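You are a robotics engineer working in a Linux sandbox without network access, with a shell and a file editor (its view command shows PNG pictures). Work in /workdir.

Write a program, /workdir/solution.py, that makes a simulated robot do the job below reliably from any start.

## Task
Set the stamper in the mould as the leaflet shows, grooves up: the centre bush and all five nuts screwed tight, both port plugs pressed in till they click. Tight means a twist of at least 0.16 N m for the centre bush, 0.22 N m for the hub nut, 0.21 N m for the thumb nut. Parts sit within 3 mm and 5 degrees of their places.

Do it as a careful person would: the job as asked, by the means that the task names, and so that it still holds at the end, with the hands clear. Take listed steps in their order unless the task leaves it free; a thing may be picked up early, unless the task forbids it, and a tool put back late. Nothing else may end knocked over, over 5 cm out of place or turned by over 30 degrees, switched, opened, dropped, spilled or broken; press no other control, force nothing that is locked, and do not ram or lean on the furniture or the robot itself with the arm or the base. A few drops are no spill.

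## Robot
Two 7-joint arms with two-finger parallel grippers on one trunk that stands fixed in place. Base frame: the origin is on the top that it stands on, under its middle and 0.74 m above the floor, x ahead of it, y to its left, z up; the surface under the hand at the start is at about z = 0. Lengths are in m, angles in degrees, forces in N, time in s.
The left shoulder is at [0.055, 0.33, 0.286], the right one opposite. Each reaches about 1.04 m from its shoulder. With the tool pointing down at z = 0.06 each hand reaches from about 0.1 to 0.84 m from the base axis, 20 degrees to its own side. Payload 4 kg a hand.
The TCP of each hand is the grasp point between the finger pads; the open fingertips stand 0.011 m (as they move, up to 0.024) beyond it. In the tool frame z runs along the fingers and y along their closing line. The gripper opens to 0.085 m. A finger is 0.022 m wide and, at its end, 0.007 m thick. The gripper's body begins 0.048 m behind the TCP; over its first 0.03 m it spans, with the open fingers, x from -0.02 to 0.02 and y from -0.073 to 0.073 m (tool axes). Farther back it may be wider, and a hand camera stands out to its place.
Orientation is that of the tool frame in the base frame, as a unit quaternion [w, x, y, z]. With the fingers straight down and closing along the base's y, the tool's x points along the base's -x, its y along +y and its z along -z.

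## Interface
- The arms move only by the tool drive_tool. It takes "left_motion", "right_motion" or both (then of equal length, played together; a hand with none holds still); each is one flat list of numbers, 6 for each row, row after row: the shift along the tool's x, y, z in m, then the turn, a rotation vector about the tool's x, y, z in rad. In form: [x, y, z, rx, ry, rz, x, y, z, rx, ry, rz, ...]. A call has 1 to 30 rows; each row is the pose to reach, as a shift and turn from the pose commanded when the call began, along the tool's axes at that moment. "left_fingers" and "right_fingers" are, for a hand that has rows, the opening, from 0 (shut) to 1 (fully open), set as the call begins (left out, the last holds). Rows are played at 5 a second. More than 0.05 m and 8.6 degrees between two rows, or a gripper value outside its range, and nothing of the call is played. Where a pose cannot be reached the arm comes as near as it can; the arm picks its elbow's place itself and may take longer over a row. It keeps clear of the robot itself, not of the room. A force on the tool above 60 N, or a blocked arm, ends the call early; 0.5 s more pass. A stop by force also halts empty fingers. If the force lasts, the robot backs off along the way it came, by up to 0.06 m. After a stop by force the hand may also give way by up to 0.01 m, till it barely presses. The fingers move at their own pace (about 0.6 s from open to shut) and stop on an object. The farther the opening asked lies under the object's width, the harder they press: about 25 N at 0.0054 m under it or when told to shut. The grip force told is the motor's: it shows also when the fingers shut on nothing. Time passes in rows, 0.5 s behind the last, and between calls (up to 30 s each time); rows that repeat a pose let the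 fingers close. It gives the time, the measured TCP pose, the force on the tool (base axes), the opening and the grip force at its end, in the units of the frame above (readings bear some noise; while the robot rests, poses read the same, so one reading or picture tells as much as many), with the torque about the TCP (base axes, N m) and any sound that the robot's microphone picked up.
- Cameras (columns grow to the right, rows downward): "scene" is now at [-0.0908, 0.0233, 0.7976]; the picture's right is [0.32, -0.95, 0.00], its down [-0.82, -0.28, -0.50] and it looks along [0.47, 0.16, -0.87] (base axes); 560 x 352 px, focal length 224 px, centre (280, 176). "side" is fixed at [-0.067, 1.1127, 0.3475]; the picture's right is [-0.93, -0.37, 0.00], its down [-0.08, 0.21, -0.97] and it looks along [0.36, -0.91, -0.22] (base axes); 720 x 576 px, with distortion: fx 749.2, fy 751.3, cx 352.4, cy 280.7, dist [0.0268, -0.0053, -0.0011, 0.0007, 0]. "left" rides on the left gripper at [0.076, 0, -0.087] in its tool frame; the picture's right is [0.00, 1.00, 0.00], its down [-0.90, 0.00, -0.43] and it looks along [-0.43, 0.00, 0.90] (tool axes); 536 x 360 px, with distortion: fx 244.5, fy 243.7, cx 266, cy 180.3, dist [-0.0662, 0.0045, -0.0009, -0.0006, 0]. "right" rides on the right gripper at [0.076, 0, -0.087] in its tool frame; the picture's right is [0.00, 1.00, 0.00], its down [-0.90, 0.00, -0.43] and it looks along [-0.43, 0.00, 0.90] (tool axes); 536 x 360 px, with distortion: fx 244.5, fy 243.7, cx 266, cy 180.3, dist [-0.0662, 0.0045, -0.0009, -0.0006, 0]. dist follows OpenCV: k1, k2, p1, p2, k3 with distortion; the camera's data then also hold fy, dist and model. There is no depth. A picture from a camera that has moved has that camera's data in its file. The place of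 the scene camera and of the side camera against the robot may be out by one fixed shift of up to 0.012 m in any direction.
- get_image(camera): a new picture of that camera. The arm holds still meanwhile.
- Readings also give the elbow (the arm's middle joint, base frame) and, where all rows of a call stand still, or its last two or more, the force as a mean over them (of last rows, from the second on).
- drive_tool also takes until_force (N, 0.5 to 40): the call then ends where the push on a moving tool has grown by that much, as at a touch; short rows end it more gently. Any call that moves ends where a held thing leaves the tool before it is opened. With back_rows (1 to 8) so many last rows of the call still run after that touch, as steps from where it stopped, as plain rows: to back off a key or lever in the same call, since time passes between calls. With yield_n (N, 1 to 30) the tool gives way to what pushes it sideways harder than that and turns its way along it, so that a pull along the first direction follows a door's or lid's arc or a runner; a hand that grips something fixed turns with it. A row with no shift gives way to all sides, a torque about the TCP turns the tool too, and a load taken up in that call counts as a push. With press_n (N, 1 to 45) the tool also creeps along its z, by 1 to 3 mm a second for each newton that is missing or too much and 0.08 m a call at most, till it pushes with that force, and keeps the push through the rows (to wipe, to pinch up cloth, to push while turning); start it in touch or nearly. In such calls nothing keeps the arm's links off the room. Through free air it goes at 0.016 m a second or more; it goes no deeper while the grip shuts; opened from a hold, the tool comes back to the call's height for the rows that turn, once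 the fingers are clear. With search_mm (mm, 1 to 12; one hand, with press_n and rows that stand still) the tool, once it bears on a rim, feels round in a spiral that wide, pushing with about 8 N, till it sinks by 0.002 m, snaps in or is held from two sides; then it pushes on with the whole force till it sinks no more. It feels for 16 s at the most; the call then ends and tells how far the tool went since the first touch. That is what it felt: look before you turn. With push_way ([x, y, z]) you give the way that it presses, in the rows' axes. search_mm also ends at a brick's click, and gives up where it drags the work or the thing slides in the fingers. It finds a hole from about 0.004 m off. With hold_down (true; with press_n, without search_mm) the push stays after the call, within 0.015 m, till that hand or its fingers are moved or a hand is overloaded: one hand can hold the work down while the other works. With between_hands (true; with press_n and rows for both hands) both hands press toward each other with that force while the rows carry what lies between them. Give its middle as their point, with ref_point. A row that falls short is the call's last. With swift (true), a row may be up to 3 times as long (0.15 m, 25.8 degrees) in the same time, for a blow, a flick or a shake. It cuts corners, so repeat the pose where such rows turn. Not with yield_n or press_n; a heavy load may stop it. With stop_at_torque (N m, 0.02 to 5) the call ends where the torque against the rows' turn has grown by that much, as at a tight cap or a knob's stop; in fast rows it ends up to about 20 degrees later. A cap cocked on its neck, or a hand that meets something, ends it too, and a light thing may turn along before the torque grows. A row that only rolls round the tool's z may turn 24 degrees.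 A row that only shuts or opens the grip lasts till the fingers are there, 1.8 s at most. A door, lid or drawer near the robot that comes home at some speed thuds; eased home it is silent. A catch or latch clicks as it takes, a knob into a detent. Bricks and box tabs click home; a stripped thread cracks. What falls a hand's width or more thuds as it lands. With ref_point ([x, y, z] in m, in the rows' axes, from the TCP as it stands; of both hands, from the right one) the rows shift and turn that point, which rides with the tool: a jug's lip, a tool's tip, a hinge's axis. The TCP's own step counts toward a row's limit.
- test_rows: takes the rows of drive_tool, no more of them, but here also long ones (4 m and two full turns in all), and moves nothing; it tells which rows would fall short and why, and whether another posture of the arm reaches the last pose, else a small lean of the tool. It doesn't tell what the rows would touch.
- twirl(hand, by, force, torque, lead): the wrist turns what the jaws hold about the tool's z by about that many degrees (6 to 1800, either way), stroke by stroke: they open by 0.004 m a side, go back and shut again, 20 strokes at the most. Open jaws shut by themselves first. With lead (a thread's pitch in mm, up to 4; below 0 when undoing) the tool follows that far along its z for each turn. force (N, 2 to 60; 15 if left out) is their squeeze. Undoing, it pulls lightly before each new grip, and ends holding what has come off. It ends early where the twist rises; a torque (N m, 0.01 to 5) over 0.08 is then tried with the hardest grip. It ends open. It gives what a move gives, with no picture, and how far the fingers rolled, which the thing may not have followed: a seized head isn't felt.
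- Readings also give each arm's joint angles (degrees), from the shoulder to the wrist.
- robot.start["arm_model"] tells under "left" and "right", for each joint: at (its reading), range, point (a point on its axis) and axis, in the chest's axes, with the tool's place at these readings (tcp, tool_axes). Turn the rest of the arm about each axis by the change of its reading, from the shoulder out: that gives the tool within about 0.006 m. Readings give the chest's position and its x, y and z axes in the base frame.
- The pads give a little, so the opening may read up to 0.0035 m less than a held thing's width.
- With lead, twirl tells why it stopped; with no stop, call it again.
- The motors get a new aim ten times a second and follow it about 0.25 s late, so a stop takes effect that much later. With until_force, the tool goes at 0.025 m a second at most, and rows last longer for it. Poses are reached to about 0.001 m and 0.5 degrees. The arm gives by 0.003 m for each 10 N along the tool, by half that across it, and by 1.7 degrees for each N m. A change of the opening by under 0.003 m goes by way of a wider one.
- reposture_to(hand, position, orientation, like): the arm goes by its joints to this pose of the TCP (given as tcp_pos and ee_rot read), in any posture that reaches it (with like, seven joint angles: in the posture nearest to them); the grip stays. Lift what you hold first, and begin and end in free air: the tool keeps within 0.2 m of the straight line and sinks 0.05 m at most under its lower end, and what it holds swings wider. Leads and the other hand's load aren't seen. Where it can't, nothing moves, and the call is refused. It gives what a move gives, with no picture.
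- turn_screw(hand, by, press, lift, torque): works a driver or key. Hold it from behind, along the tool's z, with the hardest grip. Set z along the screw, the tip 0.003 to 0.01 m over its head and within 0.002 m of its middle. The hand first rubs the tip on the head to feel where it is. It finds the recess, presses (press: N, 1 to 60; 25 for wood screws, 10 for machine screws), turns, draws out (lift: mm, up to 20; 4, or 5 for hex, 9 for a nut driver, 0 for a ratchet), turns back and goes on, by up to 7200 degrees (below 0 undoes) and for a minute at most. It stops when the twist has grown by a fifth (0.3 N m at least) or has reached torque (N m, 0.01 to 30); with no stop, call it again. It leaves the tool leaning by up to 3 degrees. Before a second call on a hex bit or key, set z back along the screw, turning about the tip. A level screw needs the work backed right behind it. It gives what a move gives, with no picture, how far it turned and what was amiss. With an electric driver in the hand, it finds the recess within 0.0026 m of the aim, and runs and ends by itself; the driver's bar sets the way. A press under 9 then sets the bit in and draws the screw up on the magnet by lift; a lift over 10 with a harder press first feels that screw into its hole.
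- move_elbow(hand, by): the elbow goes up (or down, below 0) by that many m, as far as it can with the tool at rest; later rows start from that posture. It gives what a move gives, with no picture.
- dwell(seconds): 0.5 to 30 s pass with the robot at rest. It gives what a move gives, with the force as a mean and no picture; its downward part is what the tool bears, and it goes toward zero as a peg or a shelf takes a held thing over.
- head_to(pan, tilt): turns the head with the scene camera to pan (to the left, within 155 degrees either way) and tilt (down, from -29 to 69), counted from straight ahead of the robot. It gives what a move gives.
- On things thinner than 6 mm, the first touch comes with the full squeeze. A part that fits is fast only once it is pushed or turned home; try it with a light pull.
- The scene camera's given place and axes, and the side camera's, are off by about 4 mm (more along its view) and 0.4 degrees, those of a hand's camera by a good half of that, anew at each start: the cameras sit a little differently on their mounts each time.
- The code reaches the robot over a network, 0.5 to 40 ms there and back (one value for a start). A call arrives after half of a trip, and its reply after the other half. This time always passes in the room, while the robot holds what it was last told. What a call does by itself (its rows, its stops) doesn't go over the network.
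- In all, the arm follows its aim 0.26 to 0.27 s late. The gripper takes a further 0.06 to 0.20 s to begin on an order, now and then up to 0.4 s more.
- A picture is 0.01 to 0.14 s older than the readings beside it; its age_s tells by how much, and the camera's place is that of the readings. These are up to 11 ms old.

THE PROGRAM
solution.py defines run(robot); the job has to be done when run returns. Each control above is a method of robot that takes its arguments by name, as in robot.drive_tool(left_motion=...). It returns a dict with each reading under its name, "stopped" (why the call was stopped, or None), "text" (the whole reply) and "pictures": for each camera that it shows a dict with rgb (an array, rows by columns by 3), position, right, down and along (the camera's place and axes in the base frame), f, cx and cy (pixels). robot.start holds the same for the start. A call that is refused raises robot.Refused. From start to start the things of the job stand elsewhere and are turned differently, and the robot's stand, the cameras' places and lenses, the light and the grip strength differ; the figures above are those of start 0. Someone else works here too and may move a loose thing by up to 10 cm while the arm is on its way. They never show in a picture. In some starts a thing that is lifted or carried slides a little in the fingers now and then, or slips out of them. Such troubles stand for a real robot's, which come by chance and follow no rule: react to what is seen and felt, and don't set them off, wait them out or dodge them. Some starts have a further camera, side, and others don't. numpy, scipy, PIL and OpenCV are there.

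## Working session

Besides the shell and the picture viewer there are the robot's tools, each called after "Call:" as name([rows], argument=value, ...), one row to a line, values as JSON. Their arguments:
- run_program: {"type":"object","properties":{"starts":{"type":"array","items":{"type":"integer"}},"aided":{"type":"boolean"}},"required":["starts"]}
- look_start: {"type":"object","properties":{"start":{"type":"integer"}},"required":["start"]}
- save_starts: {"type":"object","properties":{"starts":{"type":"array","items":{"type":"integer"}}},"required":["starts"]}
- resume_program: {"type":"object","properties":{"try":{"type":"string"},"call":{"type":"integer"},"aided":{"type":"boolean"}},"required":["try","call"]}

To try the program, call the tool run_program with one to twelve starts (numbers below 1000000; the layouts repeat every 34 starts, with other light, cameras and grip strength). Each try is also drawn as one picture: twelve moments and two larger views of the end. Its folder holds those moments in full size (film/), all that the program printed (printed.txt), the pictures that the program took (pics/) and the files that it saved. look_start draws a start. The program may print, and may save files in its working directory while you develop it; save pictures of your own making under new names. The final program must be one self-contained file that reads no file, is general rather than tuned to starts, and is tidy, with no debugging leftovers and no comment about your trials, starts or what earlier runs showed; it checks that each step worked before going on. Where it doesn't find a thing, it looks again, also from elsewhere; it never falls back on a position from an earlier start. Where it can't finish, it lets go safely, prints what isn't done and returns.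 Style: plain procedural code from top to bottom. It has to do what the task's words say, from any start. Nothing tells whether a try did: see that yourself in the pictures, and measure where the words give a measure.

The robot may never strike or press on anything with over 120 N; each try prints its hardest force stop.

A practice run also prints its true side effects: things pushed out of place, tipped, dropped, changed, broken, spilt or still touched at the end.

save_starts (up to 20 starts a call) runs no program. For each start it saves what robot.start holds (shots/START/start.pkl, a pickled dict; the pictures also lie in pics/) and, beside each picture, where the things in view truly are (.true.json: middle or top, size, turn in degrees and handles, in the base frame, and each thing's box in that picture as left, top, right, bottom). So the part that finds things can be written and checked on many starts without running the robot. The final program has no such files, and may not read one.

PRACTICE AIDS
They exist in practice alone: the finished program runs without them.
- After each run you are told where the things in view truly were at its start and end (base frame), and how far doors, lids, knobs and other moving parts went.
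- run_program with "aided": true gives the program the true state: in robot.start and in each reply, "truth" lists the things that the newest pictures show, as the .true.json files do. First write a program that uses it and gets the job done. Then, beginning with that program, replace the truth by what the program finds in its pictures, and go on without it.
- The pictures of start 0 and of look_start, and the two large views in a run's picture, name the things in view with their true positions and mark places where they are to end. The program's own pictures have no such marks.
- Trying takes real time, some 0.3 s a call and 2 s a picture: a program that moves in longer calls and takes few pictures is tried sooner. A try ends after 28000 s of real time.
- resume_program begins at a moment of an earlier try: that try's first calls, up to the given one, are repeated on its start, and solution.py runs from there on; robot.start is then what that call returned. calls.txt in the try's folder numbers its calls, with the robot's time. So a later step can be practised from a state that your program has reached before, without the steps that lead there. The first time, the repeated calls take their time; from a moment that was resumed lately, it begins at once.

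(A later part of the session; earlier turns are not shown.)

Call:
resume_program(try="040_start174", call=355)

```text
start 174: the program ran to its end; ended at 996 s after 1 calls; force stops 0; side effects: none; picture: runs/041_start174/film.png
truly, at the start (base frame, m): guide pillar middle [0.185, 0.176, 0.053], turned 104.0 degrees; guide pillar middle [0.199, 0.118, 0.053], turned 104.0 degrees; nickel stamper middle [0.421, 0.042, 0.051], turned 76.0 degrees; centre pin middle [0.214, 0.06, 0.042], turned 104.0 degrees; clamp ring middle [0.441, -0.616, 0.031], turned -90.0 degrees; spacer sleeve middle [0.148, 0.115, 0.042], turned 104.0 degrees; spacer sleeve middle [0.161, 0.067, 0.042], turned 104.0 degrees; spacer sleeve middle [0.173, 0.018, 0.042], turned 104.0 degrees; spacer sleeve middle [0.185, -0.03, 0.042], turned 104.0 degrees; centre bush middle [0.233, 0.01, 0.053], turned 85.0 degrees; hub nut middle [0.272, -0.605, 0.033], turned 120.0 degrees; thumb nut middle [0.207, -0.496, 0.034], turned 95.0 degrees; thumb nut middle [0.212, -0.546, 0.034], turned 95.0 degrees; thumb nut middle [0.216, -0.596, 0.034], turned 95.0 degrees; thumb nut middle [0.22, -0.646, 0.034], turned 95.0 degrees; red port plug middle [0.195, -0.307, 0.017], turned 13.0 degrees
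truly, at the end (base frame, m): guide pillar middle [0.185, 0.176, 0.053], turned 104.0 degrees; guide pillar middle [0.199, 0.118, 0.053], turned 104.0 degrees; nickel stamper middle [0.359, -0.269, 0.065], turned 35.0 degrees; centre pin middle [0.359, -0.27, 0.066], turned 37.0 degrees; clamp ring middle [0.358, -0.27, 0.065], turned -90.0 degrees; spacer sleeve middle [0.277, -0.189, 0.044], turned 37.0 degrees; spacer sleeve middle [0.441, -0.352, 0.044], turned 25.0 degrees; spacer sleeve middle [0.277, -0.352, 0.044], turned 100.0 degrees; spacer sleeve middle [0.442, -0.188, 0.044], turned 114.0 degrees; centre bush middle [0.359, -0.27, 0.055], turned 31.0 degrees; hub nut middle [0.359, -0.27, 0.078], turned 147.0 degrees; thumb nut middle [0.441, -0.188, 0.079], turned 130.0 degrees; thumb nut middle [0.277, -0.352, 0.084], turned 38.0 degrees; thumb nut middle [0.216, -0.596, 0.034], turned 95.0 degrees; thumb nut middle [0.22, -0.646, 0.034], turned 95.0 degrees; red port plug middle [0.195, -0.307, 0.017], turned 13.0 degrees
[9.1, 12.2, 17.6, 143.7, -8.6, 25.1, 15.9] [0.2778, -0.3513, 0.1017]
clock: 995.5
right_tcp_pos: [0.2768, -0.3519, 0.0998]
right_ee_rot: [-0.003, 0.492, 0.87, -0.001]
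right_wrist_force: [0.4, 0.5, 0.1]
right_mean force: [0.1, -0.25, -0.25]
right_moment: [0.01, 0.0, 0.04]
right_finger_gap: 0.0403
right_grip_force: 0.0
right_joint angles: [52.0, 27.1, 78.6, 145.0, -45.2, 38.8, -175.5]
right_elbow: [0.1901, -0.1808, 0.6574]
fingers rolled: 639.0
strokes: 6
```

```bash
cd /workdir; cp keep/solution_040.py solution.py; wc -l solution.py
```

```text
2013 solution.py
```

```bash
cd /workdir; cmp solution.py keep/solution_040.py && echo "solution.py = tested file"; python3 -c "import solution; print(callable(solution.run))"; rm -rf __pycache__; ls runs | sed 's/_start.*//' | uniq | while read r; do d=$(ls -d runs/${r}_* | head -1); [ -f $d/log.txt ] || echo "$r clean: $(ls -d runs/${r}_* | sed 's/.*start//' | tr '\n' ' ') | not done: $(grep -L 'stamper is set' runs/${r}_*/printed.txt 2>/dev/null | sed 's/.*start//;s/\/.*//' | tr '\n' ' ')"; done; ls -d runs/029_* | tr '\n' ' '; ls runs/029_start123 | head -8
```

```text
solution.py = tested file
True
003 clean: 1  | not done: 1 
004 clean: 1  | not done: 1 
005 clean: 1 19  | not done: 1 19 
006 clean: 1  | not done: 1 
025 clean: 100 101 102 103 104 105  | not done: 
028 clean: 106 107 108 109 110 111 112 113 114 115  | not done: 107 108 
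031 clean: 134 135 136 137 138 139 140 141 142 143  | not done: 
036 clean: 144 145 146 147 148 149 150 151 152 153  | not done: 
038 clean: 154 155 156 157 158 159 160 161 162 163  | not done: 
039 clean: 164 165 166 167 168 169 170 171 172 173  | not done: 
040 clean: 174 175 176 177 178 179 180 181 182 183  | not done: 
041 clean: 174  | not done: 174 
runs/029_start107 runs/029_start108 runs/029_start116 runs/029_start117 runs/029_start118 runs/029_start119 runs/029_start120 runs/029_start121 runs/029_start122 runs/029_start123 calls.txt
film
film.png
log.txt
pics
printed.txt
rd.txt
solution.py
```

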